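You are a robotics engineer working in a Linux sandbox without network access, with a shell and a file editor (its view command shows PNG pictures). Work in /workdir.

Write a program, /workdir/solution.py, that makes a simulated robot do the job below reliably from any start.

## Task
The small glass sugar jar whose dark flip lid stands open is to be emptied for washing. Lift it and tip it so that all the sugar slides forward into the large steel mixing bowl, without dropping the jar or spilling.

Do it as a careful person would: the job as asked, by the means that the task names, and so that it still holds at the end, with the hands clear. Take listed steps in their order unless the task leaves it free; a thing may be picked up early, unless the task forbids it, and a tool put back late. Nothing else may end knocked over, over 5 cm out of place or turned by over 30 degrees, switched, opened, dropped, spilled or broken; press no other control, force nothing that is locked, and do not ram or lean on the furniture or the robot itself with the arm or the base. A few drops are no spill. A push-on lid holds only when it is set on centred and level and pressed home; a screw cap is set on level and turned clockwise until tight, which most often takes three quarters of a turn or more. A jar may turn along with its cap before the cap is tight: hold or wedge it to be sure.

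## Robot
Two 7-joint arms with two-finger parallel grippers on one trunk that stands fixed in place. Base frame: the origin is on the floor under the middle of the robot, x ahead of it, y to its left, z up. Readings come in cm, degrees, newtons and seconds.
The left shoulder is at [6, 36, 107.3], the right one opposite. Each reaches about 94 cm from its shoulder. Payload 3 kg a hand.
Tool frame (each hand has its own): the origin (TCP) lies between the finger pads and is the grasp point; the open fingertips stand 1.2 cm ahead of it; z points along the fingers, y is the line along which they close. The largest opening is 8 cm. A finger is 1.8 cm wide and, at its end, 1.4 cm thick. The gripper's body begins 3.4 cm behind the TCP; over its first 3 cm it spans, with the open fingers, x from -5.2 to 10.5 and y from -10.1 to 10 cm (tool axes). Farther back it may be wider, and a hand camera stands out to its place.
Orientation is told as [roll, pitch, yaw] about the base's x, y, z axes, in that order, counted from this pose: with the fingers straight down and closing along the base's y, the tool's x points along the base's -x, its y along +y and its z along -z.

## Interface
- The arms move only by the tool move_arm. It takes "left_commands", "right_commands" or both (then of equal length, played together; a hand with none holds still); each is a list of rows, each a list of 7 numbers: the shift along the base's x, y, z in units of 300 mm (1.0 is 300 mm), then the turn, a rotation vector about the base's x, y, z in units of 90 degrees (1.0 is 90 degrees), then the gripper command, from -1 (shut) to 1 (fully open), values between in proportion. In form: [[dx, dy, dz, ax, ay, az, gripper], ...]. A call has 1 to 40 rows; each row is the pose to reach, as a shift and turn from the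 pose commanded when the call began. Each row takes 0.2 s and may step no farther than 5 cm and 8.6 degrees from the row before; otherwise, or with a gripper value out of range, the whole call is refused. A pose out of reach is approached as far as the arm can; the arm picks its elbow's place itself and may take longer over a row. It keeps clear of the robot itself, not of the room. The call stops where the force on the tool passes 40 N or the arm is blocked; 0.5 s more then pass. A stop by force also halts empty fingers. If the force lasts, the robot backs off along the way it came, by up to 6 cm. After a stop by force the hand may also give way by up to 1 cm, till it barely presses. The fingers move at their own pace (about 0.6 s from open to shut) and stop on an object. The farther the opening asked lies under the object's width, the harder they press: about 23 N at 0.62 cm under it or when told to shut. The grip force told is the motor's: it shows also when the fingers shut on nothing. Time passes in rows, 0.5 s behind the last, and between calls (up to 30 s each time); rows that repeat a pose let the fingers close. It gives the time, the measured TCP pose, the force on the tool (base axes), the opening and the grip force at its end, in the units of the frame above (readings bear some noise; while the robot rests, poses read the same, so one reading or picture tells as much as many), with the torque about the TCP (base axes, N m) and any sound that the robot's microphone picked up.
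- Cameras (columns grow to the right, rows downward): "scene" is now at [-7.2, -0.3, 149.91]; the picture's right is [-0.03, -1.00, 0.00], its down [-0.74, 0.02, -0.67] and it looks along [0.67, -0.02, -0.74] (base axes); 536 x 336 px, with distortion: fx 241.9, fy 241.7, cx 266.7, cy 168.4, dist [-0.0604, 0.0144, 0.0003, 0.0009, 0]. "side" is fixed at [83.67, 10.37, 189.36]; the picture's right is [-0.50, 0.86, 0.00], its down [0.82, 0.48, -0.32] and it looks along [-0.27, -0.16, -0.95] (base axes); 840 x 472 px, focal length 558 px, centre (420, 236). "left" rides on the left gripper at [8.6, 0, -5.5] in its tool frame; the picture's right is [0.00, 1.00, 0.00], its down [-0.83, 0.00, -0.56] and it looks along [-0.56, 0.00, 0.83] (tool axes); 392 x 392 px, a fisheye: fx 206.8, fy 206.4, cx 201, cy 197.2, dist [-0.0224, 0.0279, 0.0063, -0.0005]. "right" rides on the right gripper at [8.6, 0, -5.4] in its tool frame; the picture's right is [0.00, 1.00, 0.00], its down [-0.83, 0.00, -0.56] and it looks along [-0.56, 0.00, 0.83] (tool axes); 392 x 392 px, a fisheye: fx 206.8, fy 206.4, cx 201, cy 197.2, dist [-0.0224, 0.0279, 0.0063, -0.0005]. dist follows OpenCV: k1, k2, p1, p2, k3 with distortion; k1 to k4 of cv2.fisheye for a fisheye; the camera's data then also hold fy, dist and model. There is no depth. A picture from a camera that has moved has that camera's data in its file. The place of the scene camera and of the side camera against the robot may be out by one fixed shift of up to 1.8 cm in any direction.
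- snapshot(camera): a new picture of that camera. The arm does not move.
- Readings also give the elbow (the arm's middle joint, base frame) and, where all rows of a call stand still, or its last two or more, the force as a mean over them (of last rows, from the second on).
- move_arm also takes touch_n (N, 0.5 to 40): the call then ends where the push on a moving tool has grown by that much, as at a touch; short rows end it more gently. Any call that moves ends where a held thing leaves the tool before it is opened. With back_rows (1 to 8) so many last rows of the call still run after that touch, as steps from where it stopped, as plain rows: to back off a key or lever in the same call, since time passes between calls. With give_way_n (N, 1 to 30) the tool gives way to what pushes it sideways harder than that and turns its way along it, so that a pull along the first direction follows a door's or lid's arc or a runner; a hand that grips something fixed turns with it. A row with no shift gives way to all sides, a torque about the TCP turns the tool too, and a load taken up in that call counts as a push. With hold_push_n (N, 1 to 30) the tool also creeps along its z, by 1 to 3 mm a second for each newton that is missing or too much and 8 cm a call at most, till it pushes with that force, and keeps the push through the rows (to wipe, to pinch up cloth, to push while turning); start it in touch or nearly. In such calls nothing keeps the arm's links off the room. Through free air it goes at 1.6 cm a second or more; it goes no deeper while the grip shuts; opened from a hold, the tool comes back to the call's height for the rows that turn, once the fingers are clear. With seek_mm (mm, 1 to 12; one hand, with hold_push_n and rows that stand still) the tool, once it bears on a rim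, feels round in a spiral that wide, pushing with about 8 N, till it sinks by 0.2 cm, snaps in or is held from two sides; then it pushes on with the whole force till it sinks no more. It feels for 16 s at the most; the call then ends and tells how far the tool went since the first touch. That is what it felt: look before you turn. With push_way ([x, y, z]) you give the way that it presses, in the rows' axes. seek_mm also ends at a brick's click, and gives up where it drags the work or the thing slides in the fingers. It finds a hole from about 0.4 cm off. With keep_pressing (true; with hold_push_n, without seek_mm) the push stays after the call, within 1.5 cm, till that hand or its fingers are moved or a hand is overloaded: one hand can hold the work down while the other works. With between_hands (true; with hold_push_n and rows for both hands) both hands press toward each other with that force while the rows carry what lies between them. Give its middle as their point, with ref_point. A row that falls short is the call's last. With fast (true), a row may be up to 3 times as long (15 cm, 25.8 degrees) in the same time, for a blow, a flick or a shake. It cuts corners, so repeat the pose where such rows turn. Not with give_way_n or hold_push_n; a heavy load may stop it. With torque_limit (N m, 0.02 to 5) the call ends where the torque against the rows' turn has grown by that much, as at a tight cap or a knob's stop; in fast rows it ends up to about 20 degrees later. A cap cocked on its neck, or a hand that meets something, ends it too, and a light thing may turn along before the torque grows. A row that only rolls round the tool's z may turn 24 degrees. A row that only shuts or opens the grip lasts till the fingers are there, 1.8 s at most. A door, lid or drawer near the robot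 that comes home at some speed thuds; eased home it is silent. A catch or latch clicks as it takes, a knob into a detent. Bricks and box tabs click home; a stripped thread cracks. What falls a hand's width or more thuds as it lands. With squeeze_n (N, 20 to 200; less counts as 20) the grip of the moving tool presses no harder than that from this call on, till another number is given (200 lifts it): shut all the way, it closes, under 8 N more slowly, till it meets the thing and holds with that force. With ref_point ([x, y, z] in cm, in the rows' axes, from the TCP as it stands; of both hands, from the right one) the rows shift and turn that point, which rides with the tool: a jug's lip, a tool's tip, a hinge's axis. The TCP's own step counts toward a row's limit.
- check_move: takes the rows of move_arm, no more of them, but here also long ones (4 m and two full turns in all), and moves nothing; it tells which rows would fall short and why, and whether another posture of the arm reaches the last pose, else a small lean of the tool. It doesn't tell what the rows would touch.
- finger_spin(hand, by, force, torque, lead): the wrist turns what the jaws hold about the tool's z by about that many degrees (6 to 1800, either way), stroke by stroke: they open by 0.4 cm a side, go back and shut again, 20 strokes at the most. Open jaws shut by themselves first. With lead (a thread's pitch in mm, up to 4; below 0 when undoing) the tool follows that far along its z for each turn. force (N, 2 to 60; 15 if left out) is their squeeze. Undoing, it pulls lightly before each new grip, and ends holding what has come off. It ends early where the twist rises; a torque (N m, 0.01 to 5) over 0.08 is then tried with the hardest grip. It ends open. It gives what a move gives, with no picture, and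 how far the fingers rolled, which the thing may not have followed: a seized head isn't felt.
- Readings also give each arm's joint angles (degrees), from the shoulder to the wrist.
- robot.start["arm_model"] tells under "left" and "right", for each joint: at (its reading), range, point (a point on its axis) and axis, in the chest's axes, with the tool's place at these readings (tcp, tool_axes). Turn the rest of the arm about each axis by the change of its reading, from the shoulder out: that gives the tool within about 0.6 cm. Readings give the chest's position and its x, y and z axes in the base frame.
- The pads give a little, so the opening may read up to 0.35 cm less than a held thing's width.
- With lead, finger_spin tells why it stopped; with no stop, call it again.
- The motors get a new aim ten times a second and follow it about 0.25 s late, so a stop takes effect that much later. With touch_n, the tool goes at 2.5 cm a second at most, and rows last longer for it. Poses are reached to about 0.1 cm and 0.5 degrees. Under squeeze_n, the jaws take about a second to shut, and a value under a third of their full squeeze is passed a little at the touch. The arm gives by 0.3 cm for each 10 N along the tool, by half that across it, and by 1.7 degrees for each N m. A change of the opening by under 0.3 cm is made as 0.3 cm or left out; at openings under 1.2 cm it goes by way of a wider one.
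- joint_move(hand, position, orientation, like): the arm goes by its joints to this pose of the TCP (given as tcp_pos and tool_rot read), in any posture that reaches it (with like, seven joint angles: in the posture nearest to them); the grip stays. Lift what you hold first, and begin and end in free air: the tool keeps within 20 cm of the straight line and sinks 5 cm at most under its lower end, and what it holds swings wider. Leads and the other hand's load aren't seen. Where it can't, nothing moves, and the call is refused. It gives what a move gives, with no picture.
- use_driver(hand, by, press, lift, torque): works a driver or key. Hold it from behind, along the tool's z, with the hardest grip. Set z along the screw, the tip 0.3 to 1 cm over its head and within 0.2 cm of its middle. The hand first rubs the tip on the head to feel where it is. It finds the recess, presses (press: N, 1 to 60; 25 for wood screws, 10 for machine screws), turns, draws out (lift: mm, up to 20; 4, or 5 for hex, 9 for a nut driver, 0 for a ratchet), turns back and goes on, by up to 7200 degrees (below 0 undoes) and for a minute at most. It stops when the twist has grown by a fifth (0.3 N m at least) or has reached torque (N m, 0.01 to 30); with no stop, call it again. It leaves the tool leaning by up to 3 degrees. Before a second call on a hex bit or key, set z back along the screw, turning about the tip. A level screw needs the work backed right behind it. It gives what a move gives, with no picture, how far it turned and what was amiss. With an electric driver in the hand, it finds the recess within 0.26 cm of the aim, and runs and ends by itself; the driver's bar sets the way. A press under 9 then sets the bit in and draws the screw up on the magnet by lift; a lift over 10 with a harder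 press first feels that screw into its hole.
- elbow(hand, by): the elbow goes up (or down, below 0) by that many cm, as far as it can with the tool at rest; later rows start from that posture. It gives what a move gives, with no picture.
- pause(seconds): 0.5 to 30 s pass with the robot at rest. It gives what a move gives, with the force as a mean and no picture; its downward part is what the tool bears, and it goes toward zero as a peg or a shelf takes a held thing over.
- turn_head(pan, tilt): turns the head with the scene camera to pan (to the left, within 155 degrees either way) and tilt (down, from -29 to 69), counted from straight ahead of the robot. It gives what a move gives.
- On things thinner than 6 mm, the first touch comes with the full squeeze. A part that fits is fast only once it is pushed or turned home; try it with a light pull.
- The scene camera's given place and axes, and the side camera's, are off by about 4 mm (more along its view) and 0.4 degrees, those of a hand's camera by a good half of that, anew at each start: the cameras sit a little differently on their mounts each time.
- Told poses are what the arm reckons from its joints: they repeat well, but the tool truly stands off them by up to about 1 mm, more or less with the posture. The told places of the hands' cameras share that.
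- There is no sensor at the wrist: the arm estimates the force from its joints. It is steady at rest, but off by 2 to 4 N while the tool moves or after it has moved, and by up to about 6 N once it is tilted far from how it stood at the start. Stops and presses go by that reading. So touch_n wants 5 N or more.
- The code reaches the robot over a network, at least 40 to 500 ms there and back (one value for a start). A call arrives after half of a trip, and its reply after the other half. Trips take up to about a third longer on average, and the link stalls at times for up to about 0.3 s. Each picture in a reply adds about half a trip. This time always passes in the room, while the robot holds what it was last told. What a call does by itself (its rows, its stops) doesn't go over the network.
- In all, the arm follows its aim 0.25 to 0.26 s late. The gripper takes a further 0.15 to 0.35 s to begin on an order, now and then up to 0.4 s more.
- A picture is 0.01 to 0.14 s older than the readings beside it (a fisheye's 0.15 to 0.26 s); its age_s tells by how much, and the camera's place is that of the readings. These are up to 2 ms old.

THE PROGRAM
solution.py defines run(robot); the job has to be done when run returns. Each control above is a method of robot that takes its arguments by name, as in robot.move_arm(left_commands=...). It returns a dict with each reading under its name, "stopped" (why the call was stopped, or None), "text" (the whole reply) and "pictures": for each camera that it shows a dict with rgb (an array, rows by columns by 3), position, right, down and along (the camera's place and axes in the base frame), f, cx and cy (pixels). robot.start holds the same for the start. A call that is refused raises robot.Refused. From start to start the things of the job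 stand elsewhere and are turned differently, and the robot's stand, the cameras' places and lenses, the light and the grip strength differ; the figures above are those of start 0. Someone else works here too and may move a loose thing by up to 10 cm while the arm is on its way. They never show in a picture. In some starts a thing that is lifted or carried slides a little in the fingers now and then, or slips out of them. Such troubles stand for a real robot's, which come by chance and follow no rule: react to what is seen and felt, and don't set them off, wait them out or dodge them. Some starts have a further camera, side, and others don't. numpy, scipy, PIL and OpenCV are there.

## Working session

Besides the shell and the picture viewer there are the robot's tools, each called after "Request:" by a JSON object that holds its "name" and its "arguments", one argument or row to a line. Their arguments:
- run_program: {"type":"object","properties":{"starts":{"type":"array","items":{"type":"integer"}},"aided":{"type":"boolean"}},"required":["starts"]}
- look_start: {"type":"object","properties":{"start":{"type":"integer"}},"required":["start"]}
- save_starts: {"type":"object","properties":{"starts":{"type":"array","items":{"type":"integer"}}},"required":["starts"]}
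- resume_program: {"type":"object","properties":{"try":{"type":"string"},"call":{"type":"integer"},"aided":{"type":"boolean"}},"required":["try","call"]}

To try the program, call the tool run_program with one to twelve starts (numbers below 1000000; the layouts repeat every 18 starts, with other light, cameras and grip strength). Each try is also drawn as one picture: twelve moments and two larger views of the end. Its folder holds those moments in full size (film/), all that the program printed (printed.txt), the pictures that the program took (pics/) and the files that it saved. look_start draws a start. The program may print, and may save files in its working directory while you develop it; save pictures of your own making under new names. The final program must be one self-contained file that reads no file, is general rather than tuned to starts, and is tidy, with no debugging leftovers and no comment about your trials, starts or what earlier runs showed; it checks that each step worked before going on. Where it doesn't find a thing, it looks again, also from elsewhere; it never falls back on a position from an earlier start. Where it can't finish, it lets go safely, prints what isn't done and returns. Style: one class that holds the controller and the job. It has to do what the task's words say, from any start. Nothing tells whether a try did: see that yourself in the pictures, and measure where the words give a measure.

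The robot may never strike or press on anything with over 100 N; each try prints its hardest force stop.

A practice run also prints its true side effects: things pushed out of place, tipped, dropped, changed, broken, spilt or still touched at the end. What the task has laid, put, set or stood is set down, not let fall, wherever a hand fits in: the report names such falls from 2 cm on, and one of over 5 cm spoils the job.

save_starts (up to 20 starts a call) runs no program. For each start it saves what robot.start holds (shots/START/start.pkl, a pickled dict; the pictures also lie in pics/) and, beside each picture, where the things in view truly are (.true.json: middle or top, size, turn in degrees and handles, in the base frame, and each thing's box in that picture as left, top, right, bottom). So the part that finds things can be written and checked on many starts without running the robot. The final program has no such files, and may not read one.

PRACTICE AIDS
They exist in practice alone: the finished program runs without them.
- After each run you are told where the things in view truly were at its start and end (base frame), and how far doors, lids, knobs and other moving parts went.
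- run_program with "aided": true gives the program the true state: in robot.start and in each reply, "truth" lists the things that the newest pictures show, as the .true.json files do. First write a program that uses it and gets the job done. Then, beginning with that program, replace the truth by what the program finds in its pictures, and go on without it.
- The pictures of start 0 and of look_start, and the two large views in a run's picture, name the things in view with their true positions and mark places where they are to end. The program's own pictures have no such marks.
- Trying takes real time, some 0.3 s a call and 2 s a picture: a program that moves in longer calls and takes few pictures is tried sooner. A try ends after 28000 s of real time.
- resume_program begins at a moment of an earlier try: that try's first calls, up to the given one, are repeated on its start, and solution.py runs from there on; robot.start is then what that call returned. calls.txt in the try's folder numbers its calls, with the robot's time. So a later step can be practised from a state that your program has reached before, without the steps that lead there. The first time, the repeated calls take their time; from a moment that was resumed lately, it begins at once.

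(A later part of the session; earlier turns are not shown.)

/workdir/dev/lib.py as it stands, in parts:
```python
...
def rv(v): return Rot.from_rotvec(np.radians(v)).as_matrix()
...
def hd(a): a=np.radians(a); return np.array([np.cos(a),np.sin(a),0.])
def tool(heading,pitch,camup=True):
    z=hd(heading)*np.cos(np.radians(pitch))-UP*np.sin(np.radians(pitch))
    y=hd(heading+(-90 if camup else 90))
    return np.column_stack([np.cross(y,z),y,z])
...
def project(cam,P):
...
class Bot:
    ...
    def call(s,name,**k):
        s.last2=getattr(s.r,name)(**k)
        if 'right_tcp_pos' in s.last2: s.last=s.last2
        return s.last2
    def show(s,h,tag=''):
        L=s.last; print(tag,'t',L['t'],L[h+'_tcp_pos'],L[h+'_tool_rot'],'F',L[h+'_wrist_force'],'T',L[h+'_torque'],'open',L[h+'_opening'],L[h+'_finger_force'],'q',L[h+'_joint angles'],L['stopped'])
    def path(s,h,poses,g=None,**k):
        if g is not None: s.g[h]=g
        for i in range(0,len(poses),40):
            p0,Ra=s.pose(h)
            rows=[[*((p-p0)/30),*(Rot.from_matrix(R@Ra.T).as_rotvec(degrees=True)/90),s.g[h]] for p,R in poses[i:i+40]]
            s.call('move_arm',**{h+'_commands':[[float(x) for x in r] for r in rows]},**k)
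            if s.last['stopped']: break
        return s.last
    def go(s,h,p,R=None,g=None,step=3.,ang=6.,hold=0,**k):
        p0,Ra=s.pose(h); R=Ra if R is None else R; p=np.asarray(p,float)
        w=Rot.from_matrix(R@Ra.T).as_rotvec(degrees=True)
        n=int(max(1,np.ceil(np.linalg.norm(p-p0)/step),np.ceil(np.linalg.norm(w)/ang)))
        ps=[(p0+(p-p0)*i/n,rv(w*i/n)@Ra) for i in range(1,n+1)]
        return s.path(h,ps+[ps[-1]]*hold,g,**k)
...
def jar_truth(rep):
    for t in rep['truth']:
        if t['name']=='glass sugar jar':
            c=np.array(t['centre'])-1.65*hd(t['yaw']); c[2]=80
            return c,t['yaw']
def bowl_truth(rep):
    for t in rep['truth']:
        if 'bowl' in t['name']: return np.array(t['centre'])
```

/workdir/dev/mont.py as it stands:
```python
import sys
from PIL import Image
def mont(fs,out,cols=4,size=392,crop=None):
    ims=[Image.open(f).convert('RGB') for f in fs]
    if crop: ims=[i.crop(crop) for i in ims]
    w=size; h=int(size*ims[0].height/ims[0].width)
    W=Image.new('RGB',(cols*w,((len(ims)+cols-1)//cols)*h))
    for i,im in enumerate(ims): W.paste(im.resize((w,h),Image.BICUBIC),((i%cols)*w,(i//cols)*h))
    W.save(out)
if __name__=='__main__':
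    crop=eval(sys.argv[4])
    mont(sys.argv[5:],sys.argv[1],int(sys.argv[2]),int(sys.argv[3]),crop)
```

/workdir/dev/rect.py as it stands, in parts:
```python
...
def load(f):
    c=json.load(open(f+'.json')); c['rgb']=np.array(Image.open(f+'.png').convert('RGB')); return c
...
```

Request:
{"name": "run_program", "arguments": {
  "starts": [1],
  "aided": true
}}

```text
start 1: the program ran to its end; ended at 65 s after 43 calls; force stops 0; side effects: none; picture: runs/003_start1/film.png
truly, at the start (base frame, cm): glass sugar jar middle [82.7, -21.6, 84.5], turned -133.0 degrees; steel mixing bowl middle [68.9, 12.0, 86.2], turned 87.0 degrees; sugar jar lid middle [80.2, -24.3, 92.9], turned to 85.0 degrees (shut 0.0, open 85.0)
truly, at the end (base frame, cm): glass sugar jar middle [82.6, -21.5, 84.5], turned -131.0 degrees; steel mixing bowl middle [68.9, 12.0, 86.2], turned 87.0 degrees; sugar jar lid middle [80.3, -24.2, 92.9], turned to 84.3 degrees (shut 0.0, open 85.0); induction plate heat dial middle [91.4, -36.0, 83.7], turned to 210.0 degrees (shut 210.0, open 0.0); garlic bulb middle [88.5, -8.5, 82.6], turned -70.0 degrees; ginger root middle [88.5, -53.0, 81.1], turned -10.0 degrees; dial middle [90.0, -61.0, 84.8], turned to 0.0 degrees (shut 0.0, open 355.0); wok middle [111.7, -32.8, 93.1], turned -82.0 degrees; tomato middle [90.2, -1.2, 82.6]; kitchen timer middle [90.0, -61.0, 81.7], turned -100.0 degrees; induction plate middle [109.0, -28.0, 83.2], turned -90.0 degrees; pepper mill's head middle [100.0, -65.0, 94.7], turned to 0.0 degrees (shut 0.0, open 360.0)
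truly, parts that move: sugar jar lid turns from 0 (shut) to 85 (open) degrees: 85 at the start, 84.3 to 85 on the way, 84.3 at the end; induction plate heat dial turns from 210 (shut) to 0 (open) degrees: 210 at the start, 210 to 210 on the way, 210 at the end; dial turns from 0 (shut) to 355 (open) degrees: 0 at the start, 0 to 0 on the way, 0 at the end; pepper mill's head turns from 0 (shut) to 360 (open) degrees: 0 at the start, 0 to 0 on the way, 0 at the end; kitchen scale tare button slides from 0 (shut) to 2 (open) mm: -0 at the start, -0 to -0 on the way, -0 at the end; top drawer slides from 0 (shut) to 475 (open) mm: 0 at the start, 0 to 0 on the way, 0 at the end
.12, 0.31, 105.69] [33.1, 7.4, -61.3] F [-0.5, -0.9, -3.4] T [-0.07, 0.17, 0.11] open 1.33 34.9 q [53.6, 21.7, -25.3, 105.2, 33.3, 24.4, 69.3] None
    [('glass sug', [71.2, 2.2, 101.3], -116.0, 70, None), ('sugar jar', [65.4, 6.6, 107.0], None, None, 84.8)] 
80 t 35.5 [68.35, 1.57, 105.85] [34.4, -2.3, -61.2] F [0.4, -0.3, -4.0] T [-0.09, 0.24, 0.05] open 1.33 34.7 q [62.9, 22.8, -33.4, 107.0, 19.9, 20.2, 79.2] None
    [('glass sug', [70.8, 2.8, 101.5], -128.0, 80, None), ('sugar jar', [64.6, 7.9, 105.9], None, None, 84.7)] 
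90 t 38.2 [67.33, 2.72, 105.42] [35.7, -12.2, -61.4] F [-0.1, -0.6, -3.3] T [-0.03, 0.17, 0.15] open 1.33 35.6 q [74.6, 26.1, -44.7, 108.8, 7.8, 17.4, 89.4] None
    [('glass sug', [70.2, 3.4, 101.1], -143.0, 90, None), ('sugar jar', [63.6, 8.9, 104.1], None, None, 84.6)] 
100 t 40.8 [66.33, 4.13, 105.7] [37.7, -22.1, -61.9] F [1.0, -1.6, -4.0] T [-0.04, 0.21, 0.26] open 1.33 34.8 q [86.4, 31.7, -56.6, 109.3, -0.6, 16.7, 97.3] None
    [('glass sug', [69.7, 4.2, 101.7], -158.0, 100, None), ('sugar jar', [62.8, 10.1, 103.2], None, None, 84.6)] 
115 t 43.9 [64.73, 6.2, 105.42] [40.6, -37.0, -63.7] F [1.2, 0.8, -4.7] T [-0.13, 0.13, 0.01] open 1.33 34.6 q [99.9, 46.4, -70.5, 108.9, -0.5, 18.1, 100.7] None
    [('glass sug', [68.7, 5.5, 102.0], -177.0, 115, None), ('sugar jar', [61.8, 11.4, 101.2], None, None, 84.5)] 
130 t 46.9 [63.16, 8.19, 104.42] [45.0, -51.6, -66.2] F [0.5, 0.9, -2.9] T [-0.29, 0.06, -0.07] open 1.33 34.8 q [106.9, 62.5, -77.9, 108.5, 1.8, 19.4, 101.4] None
    [('glass sug', [67.6, 6.9, 101.9], 172.0, 130, None), ('sugar jar', [61.0, 12.4, 98.8], None, None, 84.4)] 
 t 53.5 [71.01, -2.14, 100.67] [0.7, 74.8, -87.1] F [-0.8, 0.0, -1.0] T [-0.21, -0.05, 0.2] open 1.31 35.0 q [22.7, 36.1, -10.8, 92.3, 89.8, 75.4, 54.1] None
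    [('glass sug', [70.6, 3.0, 99.4], -85.0, 1, None), ('sugar jar', [70.9, -0.5, 107.9], None, None, 84.3)] 
down t 59.8 [79.28, -25.34, 85.62] [1.0, 75.6, -132.2] F [0.2, -0.7, -0.3] T [-0.01, 0.15, 0.43] open 1.31 34.3 q [14.0, 45.7, -15.8, 100.2, 125.5, 60.4, 36.1] stopped in row 5 (right hand): the force on the tool changed by as much as was asked; the commanded pose now lies on the row's line, as far along as the tool got
 t 65.0 [73.77, -31.15, 105.58] [0.7, 74.8, -132.5] F [-1.2, 0.3, -1.5] T [-0.06, -0.01, 0.22] open 4.03 0.0 q [12.9, 15.7, -19.1, 116.6, 107.4, 55.2, 49.8] None
    [('glass sug', [82.6, -21.5, 84.5], -131.0, 0, None), ('sugar jar', [80.3, -24.2, 92.9], None, None, 84.3)]
```

```bash
cd /workdir; head -c 4200 runs/003_start1/printed.txt | grep -vE "^(left_|chest|head|right_(tcp|tool|wrist|torque|open|finger|joint|elbow))" | cut -c1-230; ls runs/003_start1/pics | grep png | tr '\n' ' '; python3 dev/mont.py /tmp/m.png 5 340 "(91,87,311,307)" $(ls runs/003_start1/pics/*left.png | tail -n 13 | head -n 10)
```

```text
[ 83.82529729 -20.39326639  80.        ] -133.0 [68.9 12.  86.2]
 t 2.5 [55.92, 27.53, 121.26] [-0.1, -11.1, -50.1] F [-0.8, -2.7, 0.7] T [0.2, -0.12, 0.16] open 8.0 0.1 q [12.8, -15.3, -5.2, 116.7, 6.5, 70.4, -44.2] None
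[ 10.28475237  30.31319871 -15.60054615 112.6798591  116.91703812
  59.84820161  38.73154974] 0.009399924051918359
 t 6.1 [75.19, -29.69, 93.56] [0.0, 74.7, -132.8] F [-0.3, -0.6, 1.1] T [-0.2, 0.15, 0.37] open 8.0 0.0 q [8.4, 30.1, -13.5, 112.4, 116.0, 58.9, 38.6] None
t: 6.1
 t 7.4 [76.55, -28.23, 85.71] [0.8, 75.5, -132.4] F [0.1, 0.2, 0.3] T [-0.15, 0.1, 0.39] open 4.01 0.0 q [7.1, 41.4, -10.9, 106.3, 121.6, 61.0, 32.6] None
 t 9.0 [79.17, -25.23, 85.48] [-1.2, 75.0, -134.3] F [-0.7, -0.8, 0.1] T [-0.01, 0.0, 0.36] open 4.01 0.2 q [8.9, 44.8, -9.5, 99.8, 122.5, 57.1, 35.2] None
closed t 11.1 [79.29, -25.4, 85.64] [-0.1, 74.7, -133.4] F [-0.7, -2.0, -0.4] T [0.0, 0.01, 0.24] open 1.35 35.1 q [8.9, 44.7, -9.7, 99.7, 122.4, 56.6, 35.2] None
t: 11.1
right_mean force: [-0.69, -1.7, -0.32]
right joints allow a turn about the tool's z of: [90.0, -270.0]
lift t 13.1 [79.28, -25.18, 88.63] [0.4, 74.9, -132.4] F [-0.7, -0.3, -5.2] T [-0.29, 0.23, 0.34] open 1.35 34.8 q [10.3, 41.2, -11.0, 101.3, 121.1, 56.4, 37.4] None
    [('glass sug', [82.7, -21.4, 87.5], -132.0, 0, None), ('sugar jar', [80.2, -24.1, 95.9], None, None, 85.0)] 
lift t 16.3 [79.22, -25.32, 101.59] [0.5, 75.2, -132.3] F [-0.4, -0.7, -5.8] T [0.01, 0.14, 0.39] open 1.35 34.9 q [11.2, 27.2, -11.3, 104.7, 112.7, 50.9, 48.3] None
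    [('glass sug', [82.6, -21.6, 100.5], -132.0, 0, None), ('sugar jar', [80.2, -24.3, 108.9], None, None, 85.0)] 
over t 19.9 [71.05, -2.15, 100.49] [-0.6, 75.1, -88.3] F [0.8, -1.1, -3.3] T [-0.19, 0.04, 0.34] open 1.35 34.8 q [18.4, 36.1, -5.3, 92.1, 87.7, 73.6, 54.2] None
    [('glass sug', [70.7, 2.9, 99.4], -87.0, 0, None), ('sugar jar', [71.0, -0.7, 107.8], None, None, 85.0)] 
30 t 24.2 [71.31, -2.34, 103.52] [24.7, 46.8, -65.2] F [-0.1, -0.2, -4.1] T [-0.08, 0.13, 0.09] open 1.35 35.1 q [29.0, 27.3, -11.1, 95.5, 69.4, 53.5, 53.6] None
    [('glass sug', [71.7, 1.8, 100.4], -91.0, 30, None), ('sugar jar', [69.1, 1.9, 109.2], None, None, 85.0)] 
45 t 27.2 [70.79, -1.84, 104.67] [28.8, 32.3, -62.5] F [-0.4, -1.9, -4.0] T [0.06, 0.09, 0.11] open 1.33 35.0 q [35.5, 23.8, -13.6, 98.7, 58.5, 42.2, 55.6] None
    [('glass sug', [71.7, 1.5, 100.9], -96.0, 45, None), ('sugar jar', [67.8, 3.4, 108.9], None, None, 84.9)] 
60 t 30.3 [70.0, -0.61, 105.56] [31.4, 17.5, -61.7] F [-0.7, -0.5, -3.5] T [-0.06, 0.11, 0.16] open 1.33 35.1 q [46.3, 22.2, -20.4, 102.1, 45.3, 31.4, 62.0] None
    [('glass sug', [71.6, 1.9, 101.3], -106.0, 60, None), ('sugar jar', [66.5, 5.4, 108.1], None, None, 84.9)] 
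70 t 32.9 [69.12, 0.31, 105.69] [33.1,
000_left.png 000_right.png 000_scene.png 000_side.png 005_right.png 007_right.png 009_right.png 012_right.png 013_left.png 015_left.png 018_left.png 021_left.png 023_left.png 026_left.png 028_left.png 031_left.png 033_left.png 036_left.png 038_left.png 041_left.png 042_right.png 045_left.png 054_left.png 
```

View /workdir/runs/003_start1/film.png

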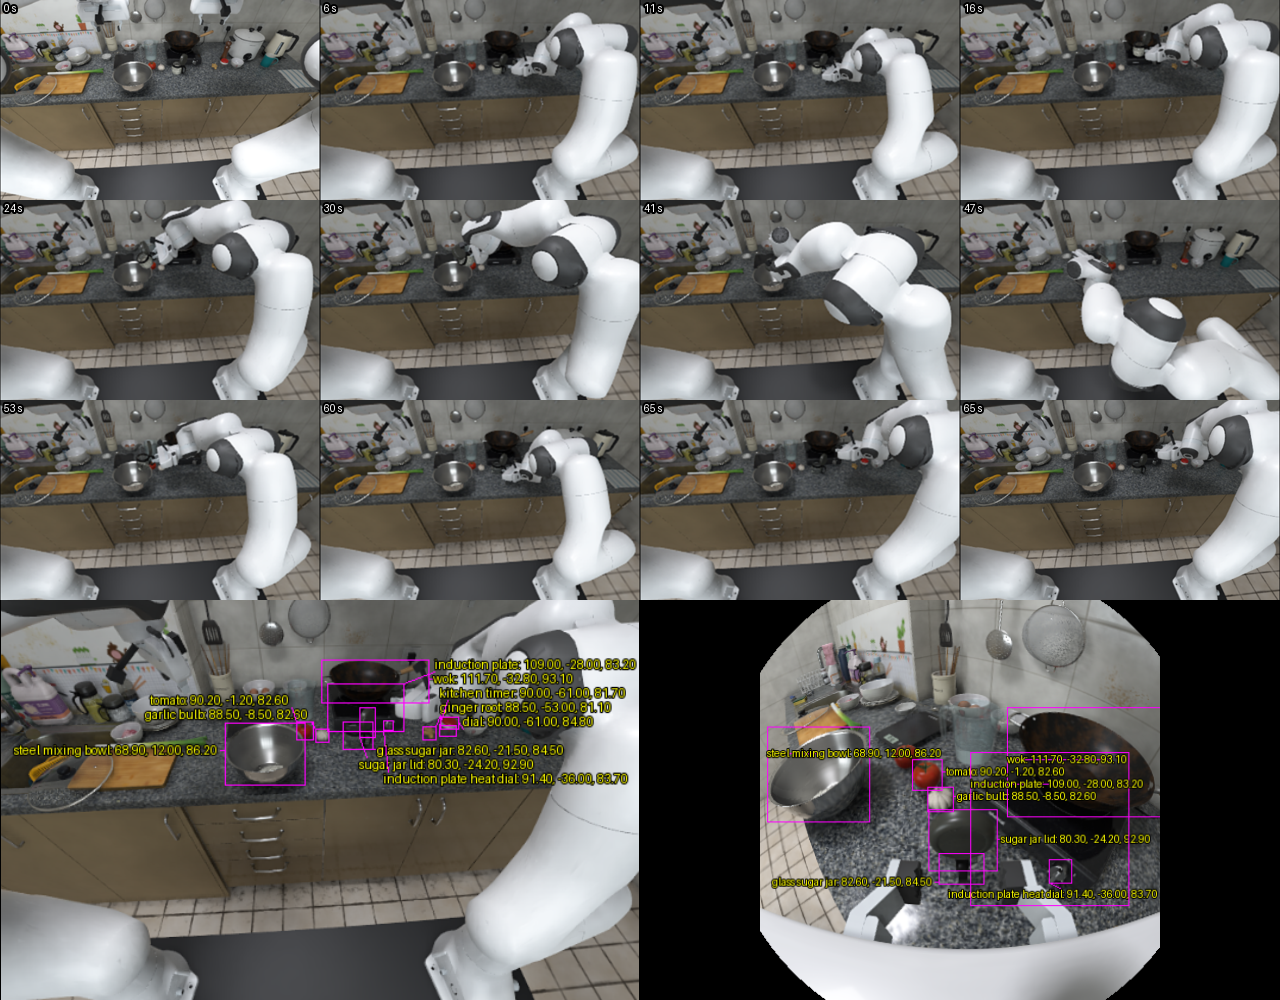

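View /tmp/m.png

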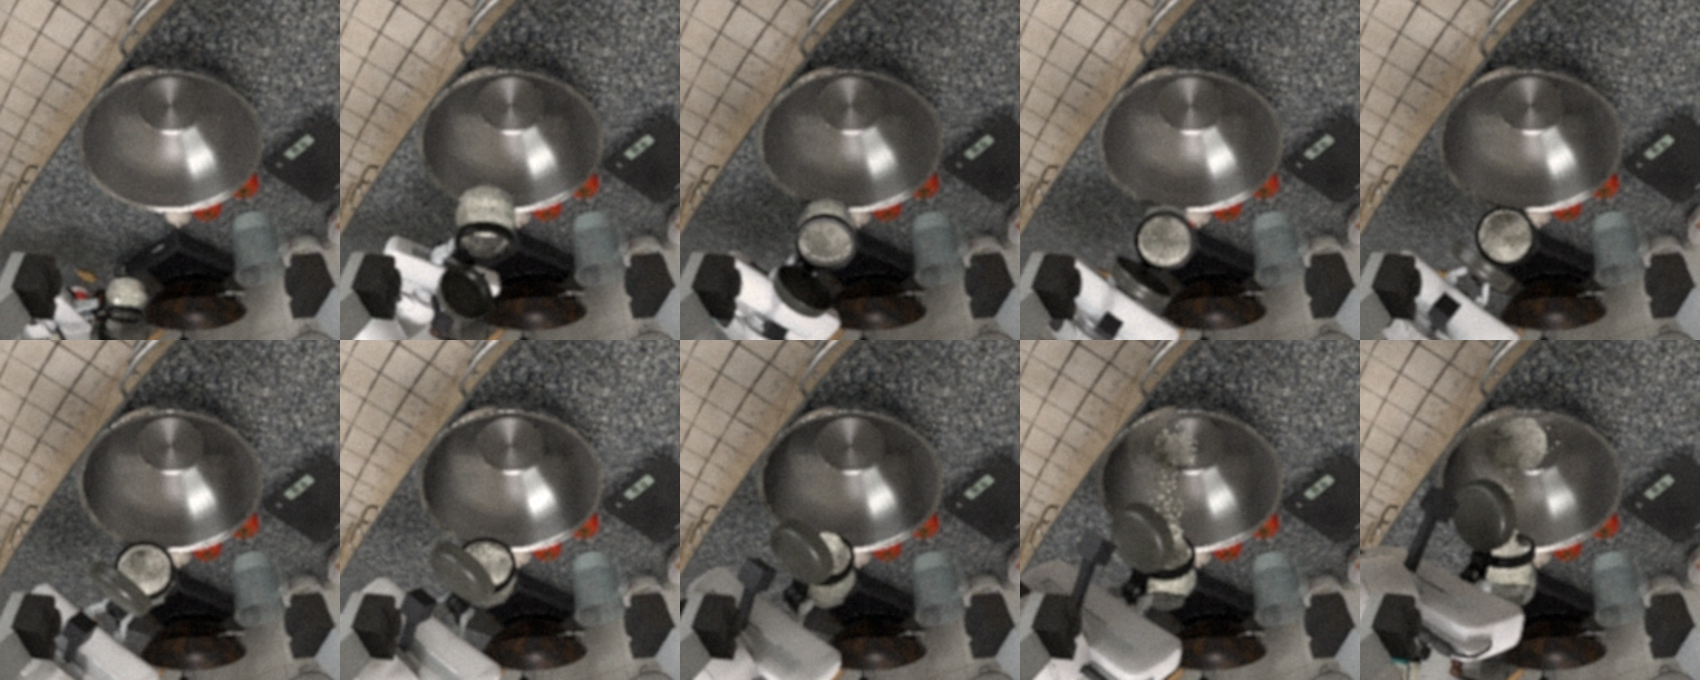

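```bash
cd /workdir; P=runs/003_start1/pics; python3 dev/mont.py /tmp/m.png 4 430 "(66,66,326,326)" $P/007_right.png $P/009_right.png $P/012_right.png $P/042_right.png $P/038_left.png $P/041_left.png $P/045_left.png $P/054_left.png
```

```text
(no output)
```

View /tmp/m.png

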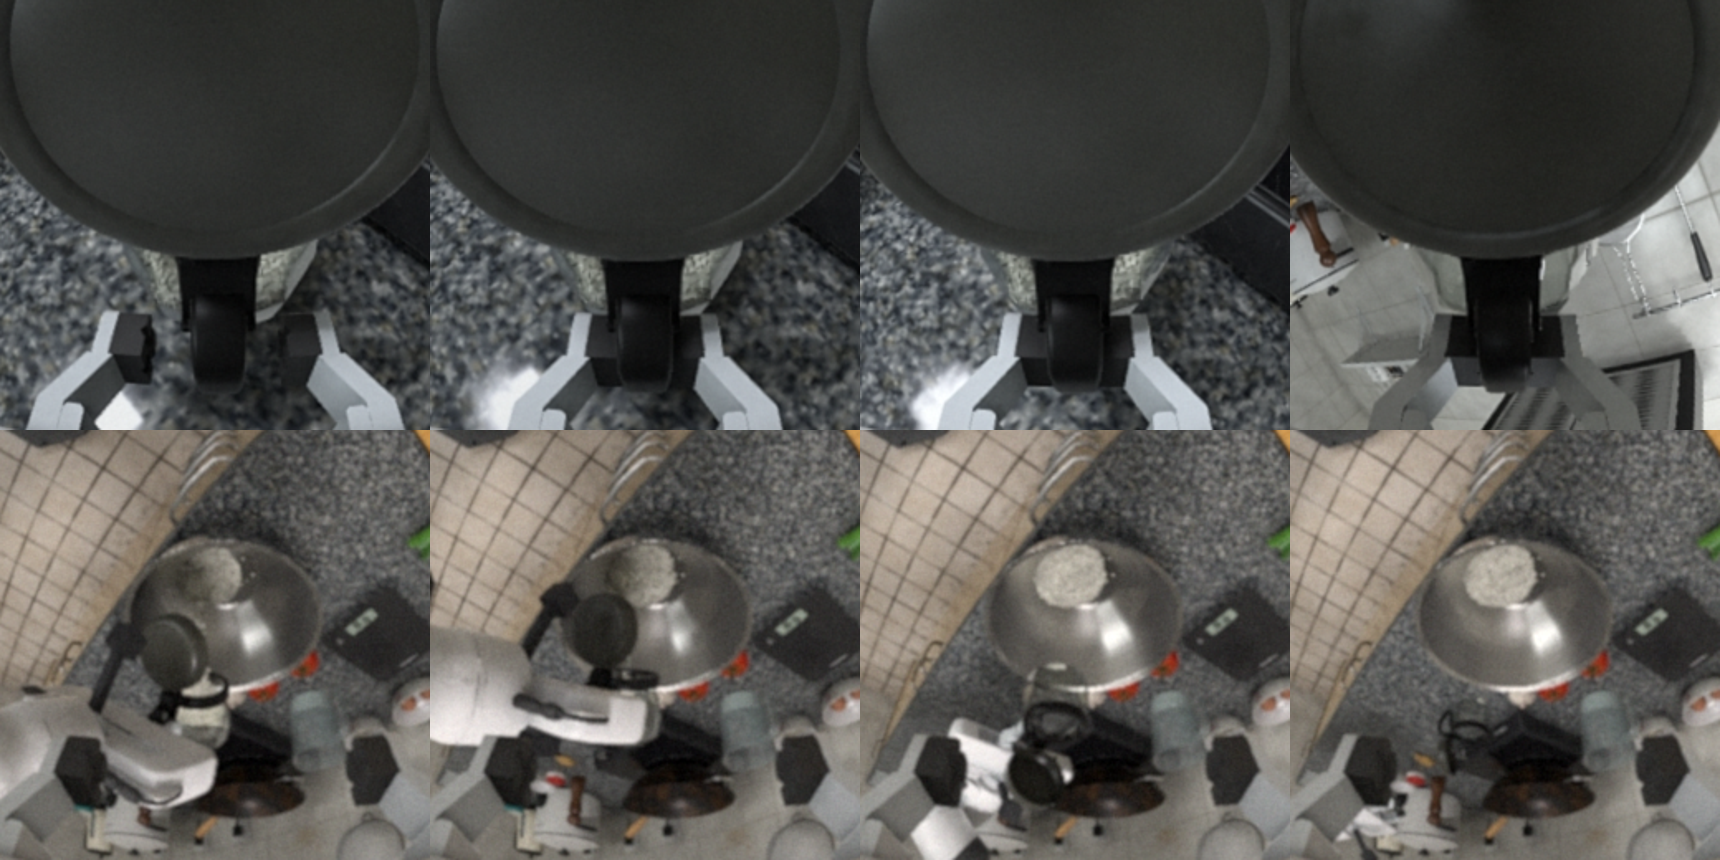

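```bash
cd /workdir/dev; cat > e3.py <<'E'
def tr(b):
    r=b.call('snapshot',camera='right'); print('   ',[(t['name'][:9],t.get('centre'),t.get('yaw'),t.get('tilt'),t.get('now')) for t in r['truth'] if 'jar' in t['name']])
def run(robot):
    b=Bot(robot); c,yaw=jar_truth(robot.start); B=bowl_truth(robot.start); print(c,yaw,B)
    b.go('left',[55,50,125]); 
    R=tool(yaw,65,False); G=c+3.65*hd(yaw-90)+[0,0,8.3]; z=R[:,2]
    b.go('right',G-12*z+[0,0,5],R,g=-0.3); b.show('right'); tr(b)
    b.go('right',G-5*z,R); b.show('right'); tr(b)
    b.go('right',G,R,step=1,touch_n=8); b.show('right'); tr(b)
    b.go('right',G,R,g=-1,hold=3); b.show('right','shut'); tr(b)
    b.go('right',G+[0,0,1],R,step=.4,hold=1); b.show('right','lift'); tr(b)
    c2=np.array([70,-22,80.])
    b.go('right',G+[0,0,1]+c2-c,R,step=1.5); b.show('right','shift'); tr(b)
    pose=lambda a,h:(c2+rv(UP*a)@(G-c)+[0,0,h],rv(UP*a)@R)
    D=150-yaw
    rows=[[*((p-b.pose('right')[0])/30),*(Rot.from_matrix(Q@b.pose('right')[1].T).as_rotvec(degrees=True)/90),-1] for p,Q in [pose(a,1) for a in np.linspace(0,D,8)]]
    r=robot.check_move(right_commands=[[float(x) for x in r] for r in rows]); print(r)
    b.path('right',[pose(a,1) for a in np.linspace(0,D,36)[1:]]); b.show('right','turn'); tr(b)
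    b.go('right',*pose(D,-.6),step=.3,touch_n=6); b.show('right','down'); tr(b)
    p,Q=b.pose('right')
    b.go('right',p,Q,g=-.3,hold=3); b.go('right',p-6*Q[:,2]); b.go('right',p-8*Q[:,2]+[0,0,12]); b.show('right','off'); tr(b)
    p,Q=b.pose('right')
    r=robot.check_move(right_commands=[[.3,0,0,0,0,0,1],[1.5,0,0,0,0,0,1],[0,0,0,0,0,1.5,1]]); print(r)
E
cat lib.py e3.py > ../solution.py
```

```text
(no output)
```

Request:
{"name": "run_program", "arguments": {
  "starts": [0,3],
  "aided": true
}}

```text
start 0: the program ran to its end; ended at 37 s after 23 calls; force stops 0; side effects: none; picture: runs/004_start0/film.png
truly, at the start (base frame, cm): glass sugar jar middle [85.9, -16.3, 84.5], turned 6.0 degrees; steel mixing bowl middle [75.0, 17.2, 86.2], turned -2.0 degrees
truly, at the end (base frame, cm): glass sugar jar middle [68.5, -20.9, 84.5], turned 146.0 degrees; steel mixing bowl middle [75.0, 17.2, 86.2], turned -2.0 degrees; sugar jar lid middle [65.5, -18.9, 92.9], turned to 85.0 degrees (shut 0.0, open 85.0); induction plate heat dial middle [96.4, -31.0, 83.7], turned to 210.0 degrees (shut 210.0, open 0.0); garlic bulb middle [93.5, -3.5, 82.6], turned -70.0 degrees; tomato middle [95.2, 3.8, 82.6]; ginger root middle [93.5, -48.0, 81.1], turned -10.0 degrees; wok middle [116.7, -27.8, 93.1], turned -82.0 degrees
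truly, parts that move: sugar jar lid turns from 0 (shut) to 85 (open) degrees: 85 at the start, 84.9 to 85 on the way, 85 at the end; induction plate heat dial turns from 210 (shut) to 0 (open) degrees: 210 at the start, 210 to 210 on the way, 210 at the end; dial turns from 0 (shut) to 355 (open) degrees: 0 at the start, 0 to 0 on the way, 0 at the end
('glass sug', [68.6, -20.9, 85.5], 146.0, 0, None), ('sugar jar', [65.6, -18.9, 94.0], None, None, 85.0)]
down t 30.4 [71.82, -18.8, 88.29] [0.2, -24.9, 149.9] F [-0.6, 0.6, -0.2] T [-0.18, -0.21, 0.2] open 0.91 22.9 q [-21.7, 60.7, 50.8, 71.9, -25.0, 81.8, -124.9] stopped in row 6 (right hand): the force on the tool changed by as much as was asked; the commanded pose now lies on the row's line, as far along as the tool got
    [('glass sug', [68.5, -20.9, 84.5], 146.0, 0, None), ('sugar jar', [65.5, -18.9, 93.0], None, None, 85.0)]
off t 36.4 [74.7, -20.42, 106.92] [-0.1, -24.9, 150.2] F [-1.1, -0.3, 0.8] T [-0.24, -0.14, 0.05] open 2.82 0.0 q [-3.8, 61.9, 42.6, 27.2, -18.2, 114.2, -130.7] None
    [('glass sug', [68.5, -20.9, 84.5], 146.0, 0, None), ('sugar jar', [65.5, -18.9, 92.9], None, None, 85.0)]
{'stopped': None, 'text': 'right hand would fall short: row 1, 2, 3 (row 1: the arm is stretched; short by 8.9 cm and 0.0 degrees; another posture of the arm reaches the last pose)', 'right hand would fall short': 'row 1, 2, 3 (row 1: the arm is stretched; short by 8.9 cm and 0.0 degrees; another posture of the arm reaches the last pose)', 'truth': [{'name': 'glass sugar jar', 'centre': [68.5, -20.9, 84.5], 'size': [12.1, 8.8, 9.0], 'yaw': 146.0, 'tilt': 0, 'foot_top_z': [80.0, 89.0]}, {'name': 'steel mixing bowl', 'centre': [75.0, 17.2, 86.2], 'size': [26.0, 25.6, 12.5], 'yaw': -2.0, 'tilt': 0, 'foot_top_z': [80.0, 92.5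]}, {'name': 'sugar jar lid', 'centre': [65.5, -18.9, 92.9], 'handles': [[65.0, -18.6, 87.7]], 'moves': 'turns', 'axis': [-0.55, -0.83, 0.0], 'pivot': [66.0, -19.2, 88.6], 'now': 85.0, 'shut_open': [0.0, 85.0]}, {'name': 'induction plate heat dial', 'centre': [96.4, -31.0, 83.7], 'handles': [[96.5, -31.0, 83.7]], 'moves': 'turns', 'axis': [-0.98, 0.0, 0.22], 'pivot': [97.4, -31.0, 83.4], 'now': 210.0, 'shut_open': [210.0, 0.0]}, {'name': 'garlic bulb', 'centre': [93.5, -3.5, 82.6], 'size': [5.6, 5.6, 5.1], 'yaw': -70.0, 'tilt': 0, 'foot_top_z': [80.0, 85.1]}, {'name': 'tomato', 'centre': [95.2, 3.8, 82.6], 'corners': [[98.2, 5.0, 82.2], [94.0, 6.8, 82.6], [92.1, 2.6, 82.5], [96.6, 0.8, 82.4]], 'top_z': 85.3}, {'name': 'ginger root', 'centre': [93.5, -48.0, 81.1], 'size': [7.0, 5.0, 2.1], 'yaw': -10.0, 'tilt': 0, 'foot_top_z': [80.0, 82.1]}, {'name': 'wok', 'centre': [116.7, -27.8, 93.1], 'size': [46.9, 30.0, 13.3], 'yaw': -82.0, 'tilt': 0, 'foot_top_z': [86.5, 99.8], 'handles': [[119.2, -45.7, 97.5], [113.5, -4.9, 95.4]]}], 'pictures': {}}

start 3: the program ran to its end; ended at 36 s after 23 calls; force stops 0; side effects: none; picture: runs/004_start3/film.png
truly, at the start (base frame, cm): glass sugar jar middle [73.0, -5.6, 84.5], turned -21.0 degrees; steel mixing bowl middle [72.0, 18.0, 86.2], turned -90.0 degrees; sugar jar lid middle [76.4, -6.9, 92.9], turned to 85.0 degrees (shut 0.0, open 85.0)
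truly, at the end (base frame, cm): glass sugar jar middle [68.5, -20.9, 84.5], turned 148.0 degrees; steel mixing bowl middle [72.0, 18.0, 86.2], turned -90.0 degrees; sugar jar lid middle [65.4, -19.0, 92.9], turned to 85.0 degrees (shut 0.0, open 85.0); induction plate heat dial middle [91.4, -31.0, 83.7], turned to 210.0 degrees (shut 210.0, open 0.0); garlic bulb middle [88.5, -3.5, 82.6], turned -70.0 degrees; tomato middle [90.2, 3.8, 82.6]; wok middle [111.7, -27.8, 93.1], turned -82.0 degrees; ginger root middle [88.5, -48.0, 81.1], turned -10.0 degrees; induction plate middle [109.0, -23.0, 83.2], turned -90.0 degrees; dial middle [90.0, -56.0, 84.8], turned to 0.0 degrees (shut 0.0, open 355.0)
truly, parts that move: sugar jar lid turns from 0 (shut) to 85 (open) degrees: 85 at the start, 85 to 85 on the way, 85 at the end; induction plate heat dial turns from 210 (shut) to 0 (open) degrees: 210 at the start, 210 to 210 on the way, 210 at the end; top drawer slides from 0 (shut) to 475 (open) mm: 0 at the start, 0 to 0 on the way, 0 at the end; kitchen scale tare button slides from 0 (shut) to 2 (open) mm: -0 at the start, -0 to -0 on the way, -0 at the end; dial turns from 0 (shut) to 355 (open) degrees: 0 at the start, 0 to 0 on the way, 0 at the end
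orce on the tool changed by as much as was asked; the commanded pose now lies on the row's line, as far along as the tool got
    [('glass sug', [68.5, -21.0, 84.5], 148.0, 0, None), ('sugar jar', [65.4, -19.0, 92.9], None, None, 85.0)]
off t 35.5 [74.64, -20.62, 107.46] [-0.1, -24.5, 150.1] F [1.9, -0.6, 0.2] T [-0.12, 0.19, 0.1] open 2.83 0.1 q [-5.8, 63.3, 52.5, 27.0, -26.7, 115.2, -128.8] None
    [('glass sug', [68.5, -20.9, 84.5], 148.0, 0, None), ('sugar jar', [65.4, -19.0, 92.9], None, None, 85.0)]
{'stopped': None, 'text': 'right hand would fall short: row 1, 2, 3 (row 1: the arm is stretched; short by 9.2 cm and 0.0 degrees; another posture of the arm reaches the last pose)', 'right hand would fall short': 'row 1, 2, 3 (row 1: the arm is stretched; short by 9.2 cm and 0.0 degrees; another posture of the arm reaches the last pose)', 'truth': [{'name': 'glass sugar jar', 'centre': [68.5, -20.9, 84.5], 'size': [12.1, 8.8, 9.0], 'yaw': 148.0, 'tilt': 0, 'foot_top_z': [80.0, 89.0]}, {'name': 'steel mixing bowl', 'centre': [72.0, 18.0, 86.2], 'size': [26.0, 25.6, 12.5], 'yaw': -90.0, 'tilt': 0, 'foot_top_z': [80.0, 92.5]}, {'name': 'sugar jar lid', 'centre': [65.4, -19.0, 92.9], 'handles': [[64.9, -18.7, 87.7]], 'moves': 'turns', 'axis': [-0.53, -0.85, 0.0], 'pivot': [65.9, -19.3, 88.6], 'now': 85.0, 'shut_open': [0.0, 85.0]}, {'name': 'induction plate heat dial', 'centre': [91.4, -31.0, 83.7], 'handles': [[91.5, -31.0, 83.7]], 'moves': 'turns', 'axis': [-0.98, 0.0, 0.22], 'pivot': [92.4, -31.0, 83.4], 'now': 210.0, 'shut_open': [210.0, 0.0]}, {'name': 'garlic bulb', 'centre': [88.5, -3.5, 82.6], 'size': [5.6, 5.6, 5.1], 'yaw': -70.0, 'tilt': 0, 'foot_top_z': [80.0, 85.1]}, {'name': 'tomato', 'centre': [90.2, 3.8, 82.6], 'corners': [[93.2, 5.0, 82.2], [89.0, 6.8, 82.6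], [87.1, 2.6, 82.5], [91.6, 0.8, 82.4]], 'top_z': 85.3}, {'name': 'wok', 'centre': [111.7, -27.8, 93.1], 'size': [46.9, 30.0, 13.3], 'yaw': -82.0, 'tilt': 0, 'foot_top_z': [86.5, 99.8], 'handles': [[114.2, -45.7, 97.5], [108.5, -4.9, 95.4]]}, {'name': 'ginger root', 'centre': [88.5, -48.0, 81.1], 'size': [7.0, 5.0, 2.1], 'yaw': -10.0, 'tilt': 0, 'foot_top_z': [80.0, 82.1]}, {'name': 'induction plate', 'centre': [109.0, -23.0, 83.2], 'size': [29.0, 34.0, 6.5], 'yaw': -90.0, 'tilt': 0, 'foot_top_z': [80.0, 86.5]}, {'name': 'dial', 'centre': [90.0, -56.0, 84.8], 'moves': 'turns', 'axis': [0.0, 0.0, -1.0], 'pivot': [90.0, -56.0, 83.9], 'now': 0.0, 'shut_open': [0.0, 355.0]}], 'pictures': {}}
```

```bash
cd /workdir; for s in 0 3; do head -n 17 runs/004_start$s/printed.txt | cut -c1-200 | sed 's/sugar jar.*//'; done; python3 dev/mont.py /tmp/m.png 4 392 "None" $(ls runs/004_start0/pics/*right.png | sed -n '2,4p;8p') $(ls runs/004_start3/pics/*right.png | sed -n '2,4p;10p')
```

```text
[ 84.25903887 -16.47247196  80.        ] 6.0 [75.  17.2 86.2]
 t 6.2 [79.63, -20.63, 104.18] [0.1, -24.8, 6.0] F [-0.8, -1.1, 1.1] T [0.09, 0.09, -0.1] open 2.82 0.1 q [8.5, 26.4, 4.1, 94.5, -7.3, 34.7, 10.8] None
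    [('glass sug', [85.9, -16.3, 84.5], 6.0, 0, None), ('
 t 8.2 [82.57, -20.33, 92.9] [0.0, -25.2, 6.1] F [-1.6, 0.2, 0.7] T [0.03, 0.01, -0.17] open 2.82 0.0 q [9.4, 40.1, 2.5, 89.7, -8.8, 25.3, 12.0] None
    [('glass sug', [85.9, -16.3, 84.5], 6.0, 0, None), ('
 t 11.6 [84.57, -20.07, 88.24] [0.0, -25.2, 6.1] F [-2.4, 0.0, 1.6] T [-0.04, -0.05, -0.02] open 2.82 0.1 q [9.7, 48.2, 2.1, 82.7, -8.8, 24.2, 12.0] None
    [('glass sug', [85.9, -16.3, 84.5], 6.0, 0, None), ('
shut t 13.6 [84.7, -20.05, 88.26] [0.1, -24.6, 5.5] F [0.1, 0.7, 2.5] T [-0.03, 0.06, -0.09] open 0.91 23.0 q [9.9, 48.5, 2.0, 81.8, -8.6, 25.4, 12.4] None
    [('glass sug', [86.2, -16.3, 84.5], 2.0, 0, None), ('
lift t 15.8 [84.65, -20.19, 89.3] [-0.3, -25.0, 6.1] F [-1.1, 0.0, -4.8] T [-0.14, 0.04, -0.13] open 0.91 23.0 q [9.7, 47.3, 2.0, 82.5, -8.8, 25.6, 11.9] None
    [('glass sug', [86.2, -16.5, 85.5], 2.0, 1, None), ('
shift t 19.3 [70.33, -25.62, 89.34] [0.0, -25.2, 6.0] F [1.2, -0.9, -3.8] T [-0.1, 0.31, -0.03] open 0.91 23.1 q [7.1, 25.2, 1.1, 122.3, -10.1, 7.4, 11.7] None
    [('glass sug', [71.9, -21.9, 85.6], 2.0, 1, None), ('
{'stopped': None, 'text': 'every row is in reach', 'every row is in reach': '', 'truth': [{'name': 'glass 
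turn t 27.9 [71.91, -18.8, 89.29] [0.1, -25.0, 150.0] F [-0.2, -0.2, -2.5] T [-0.09, -0.28, 0.06] open 0.91 23.1 q [-21.8, 60.2, 51.3, 71.4, -24.8, 82.8, -124.9] None
    [('glass sug', [68.6, -20.9, 85.5], 146.0, 0, None), ('
down t 30.4 [71.82, -18.8, 88.29] [0.2, -24.9, 149.9] F [-0.6, 0.6, -0.2] T [-0.18, -0.21, 0.2] open 0.91 22.9 q [-21.7, 60.7, 50.8, 71.9, -25.0, 81.8, -124.9] stopped in row 6 (right hand): the force
[71.4595923  -5.00869288 80.        ] -21.0 [72.  18.  86.2]
 t 4.9 [65.43, -6.56, 104.18] [0.0, -24.8, -21.1] F [0.3, -0.9, -1.0] T [-0.03, -0.07, -0.05] open 2.78 0.0 q [19.4, 14.9, 11.0, 108.4, -31.6, 45.1, 71.0] None
    [('glass sug', [73.0, -5.6, 84.5], -21.0, 0, None), ('
 t 7.0 [68.18, -7.71, 92.77] [0.0, -25.2, -21.0] F [0.1, -1.1, -1.1] T [-0.02, -0.07, 0.06] open 2.78 0.1 q [20.5, 27.1, 6.4, 107.5, -39.8, 34.0, 77.9] None
    [('glass sug', [73.0, -5.6, 84.5], -21.0, 0, None), ('
 t 10.3 [70.12, -8.36, 88.33] [0.0, -25.2, -21.0] F [1.9, -1.1, -0.9] T [-0.12, 0.21, 0.11] open 2.78 0.0 q [20.7, 33.7, 4.3, 103.8, -41.7, 30.8, 79.1] None
    [('glass sug', [73.0, -5.6, 84.5], -21.0, 0, None), ('
shut t 12.4 [70.21, -8.43, 88.35] [-0.2, -24.7, -20.9] F [1.8, 0.5, -1.1] T [-0.15, 0.21, -0.04] open 0.91 28.9 q [20.3, 33.8, 4.8, 103.5, -40.9, 31.3, 78.1] None
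    [('glass sug', [73.2, -5.8, 84.5], -23.0, 0, None), ('
lift t 14.4 [70.07, -8.41, 89.23] [-0.1, -24.9, -21.0] F [1.8, -0.6, -4.8] T [-0.15, 0.16, -0.07] open 0.94 28.9 q [20.3, 32.7, 4.9, 104.0, -40.6, 31.7, 77.9] None
    [('glass sug', [73.1, -5.7, 85.4], -23.0, 0, None), ('
shift t 18.1 [68.73, -25.38, 89.28] [0.3, -25.2, -21.1] F [1.8, -0.2, -4.7] T [-0.18, 0.17, 0.02] open 0.94 29.2 q [8.2, 23.6, 0.1, 120.8, -42.3, 17.6, 67.9] None
    [('glass sug', [71.8, -22.7, 85.5], -23.0, 0, None), ('
{'stopped': None, 'text': 'every row is in reach', 'every row is in reach': '', 'truth': [{'name': 'glass 
turn t 26.7 [71.88, -18.92, 89.38] [-0.1, -25.3, 149.7] F [1.7, -0.2, -2.3] T [-0.03, 0.0, 0.15] open 0.94 29.1 q [-27.2, 67.5, 63.4, 70.7, -36.3, 86.5, -119.6] None
    [('glass sug', [68.5, -21.0, 85.5], 148.0, 0, None), ('
down t 29.2 [71.86, -18.86, 88.33] [0.2, -24.8, 150.2] F [1.5, -0.8, -1.8] T [-0.04, 0.04, 0.05] open 0.94 29.0 q [-26.8, 67.9, 62.6, 71.0, -36.8, 85.7, -120.0] stopped in row 6 (right hand): the forc
```

View /tmp/m.png

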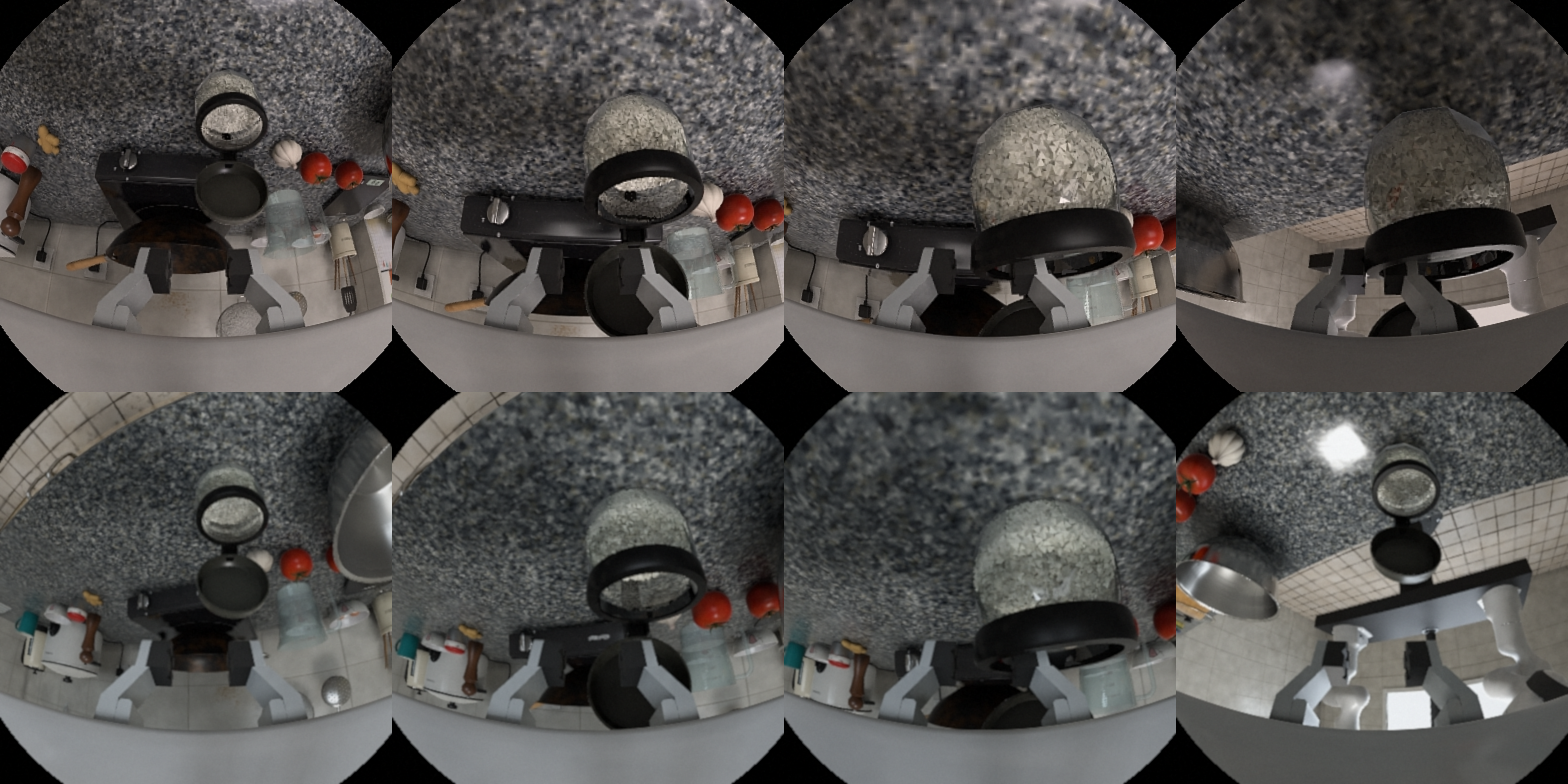

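```bash
cd /workdir/dev; cat > map1.py <<'E'
from lib import *
from PIL import Image
def ortho(cam,z,res=0.4,xr=(45,115),yr=(-65,50)):
    X=np.arange(xr[1],xr[0],-res); Y=np.arange(yr[1],yr[0],-res)
    P=np.stack(np.broadcast_arrays(X[:,None],Y[None,:],z+0.),-1)
    px=project(cam,P).astype('f')
    return cv2.remap(cam['rgb'],px[...,0],px[...,1],cv2.INTER_LINEAR)
rows=[]
for s in [0,4,7,10,13,15]:
    d=pickle.load(open(f'../shots/{s}/start.pkl','rb'))
    rows.append(np.hstack([ortho(d['pictures'][c],z,0.45) for z in (80,92.5) for c in ('scene','left','right')]))
Image.fromarray(np.vstack(rows)).save('/tmp/m.png')
E
python3 map1.py
```

```text
(no output)
```

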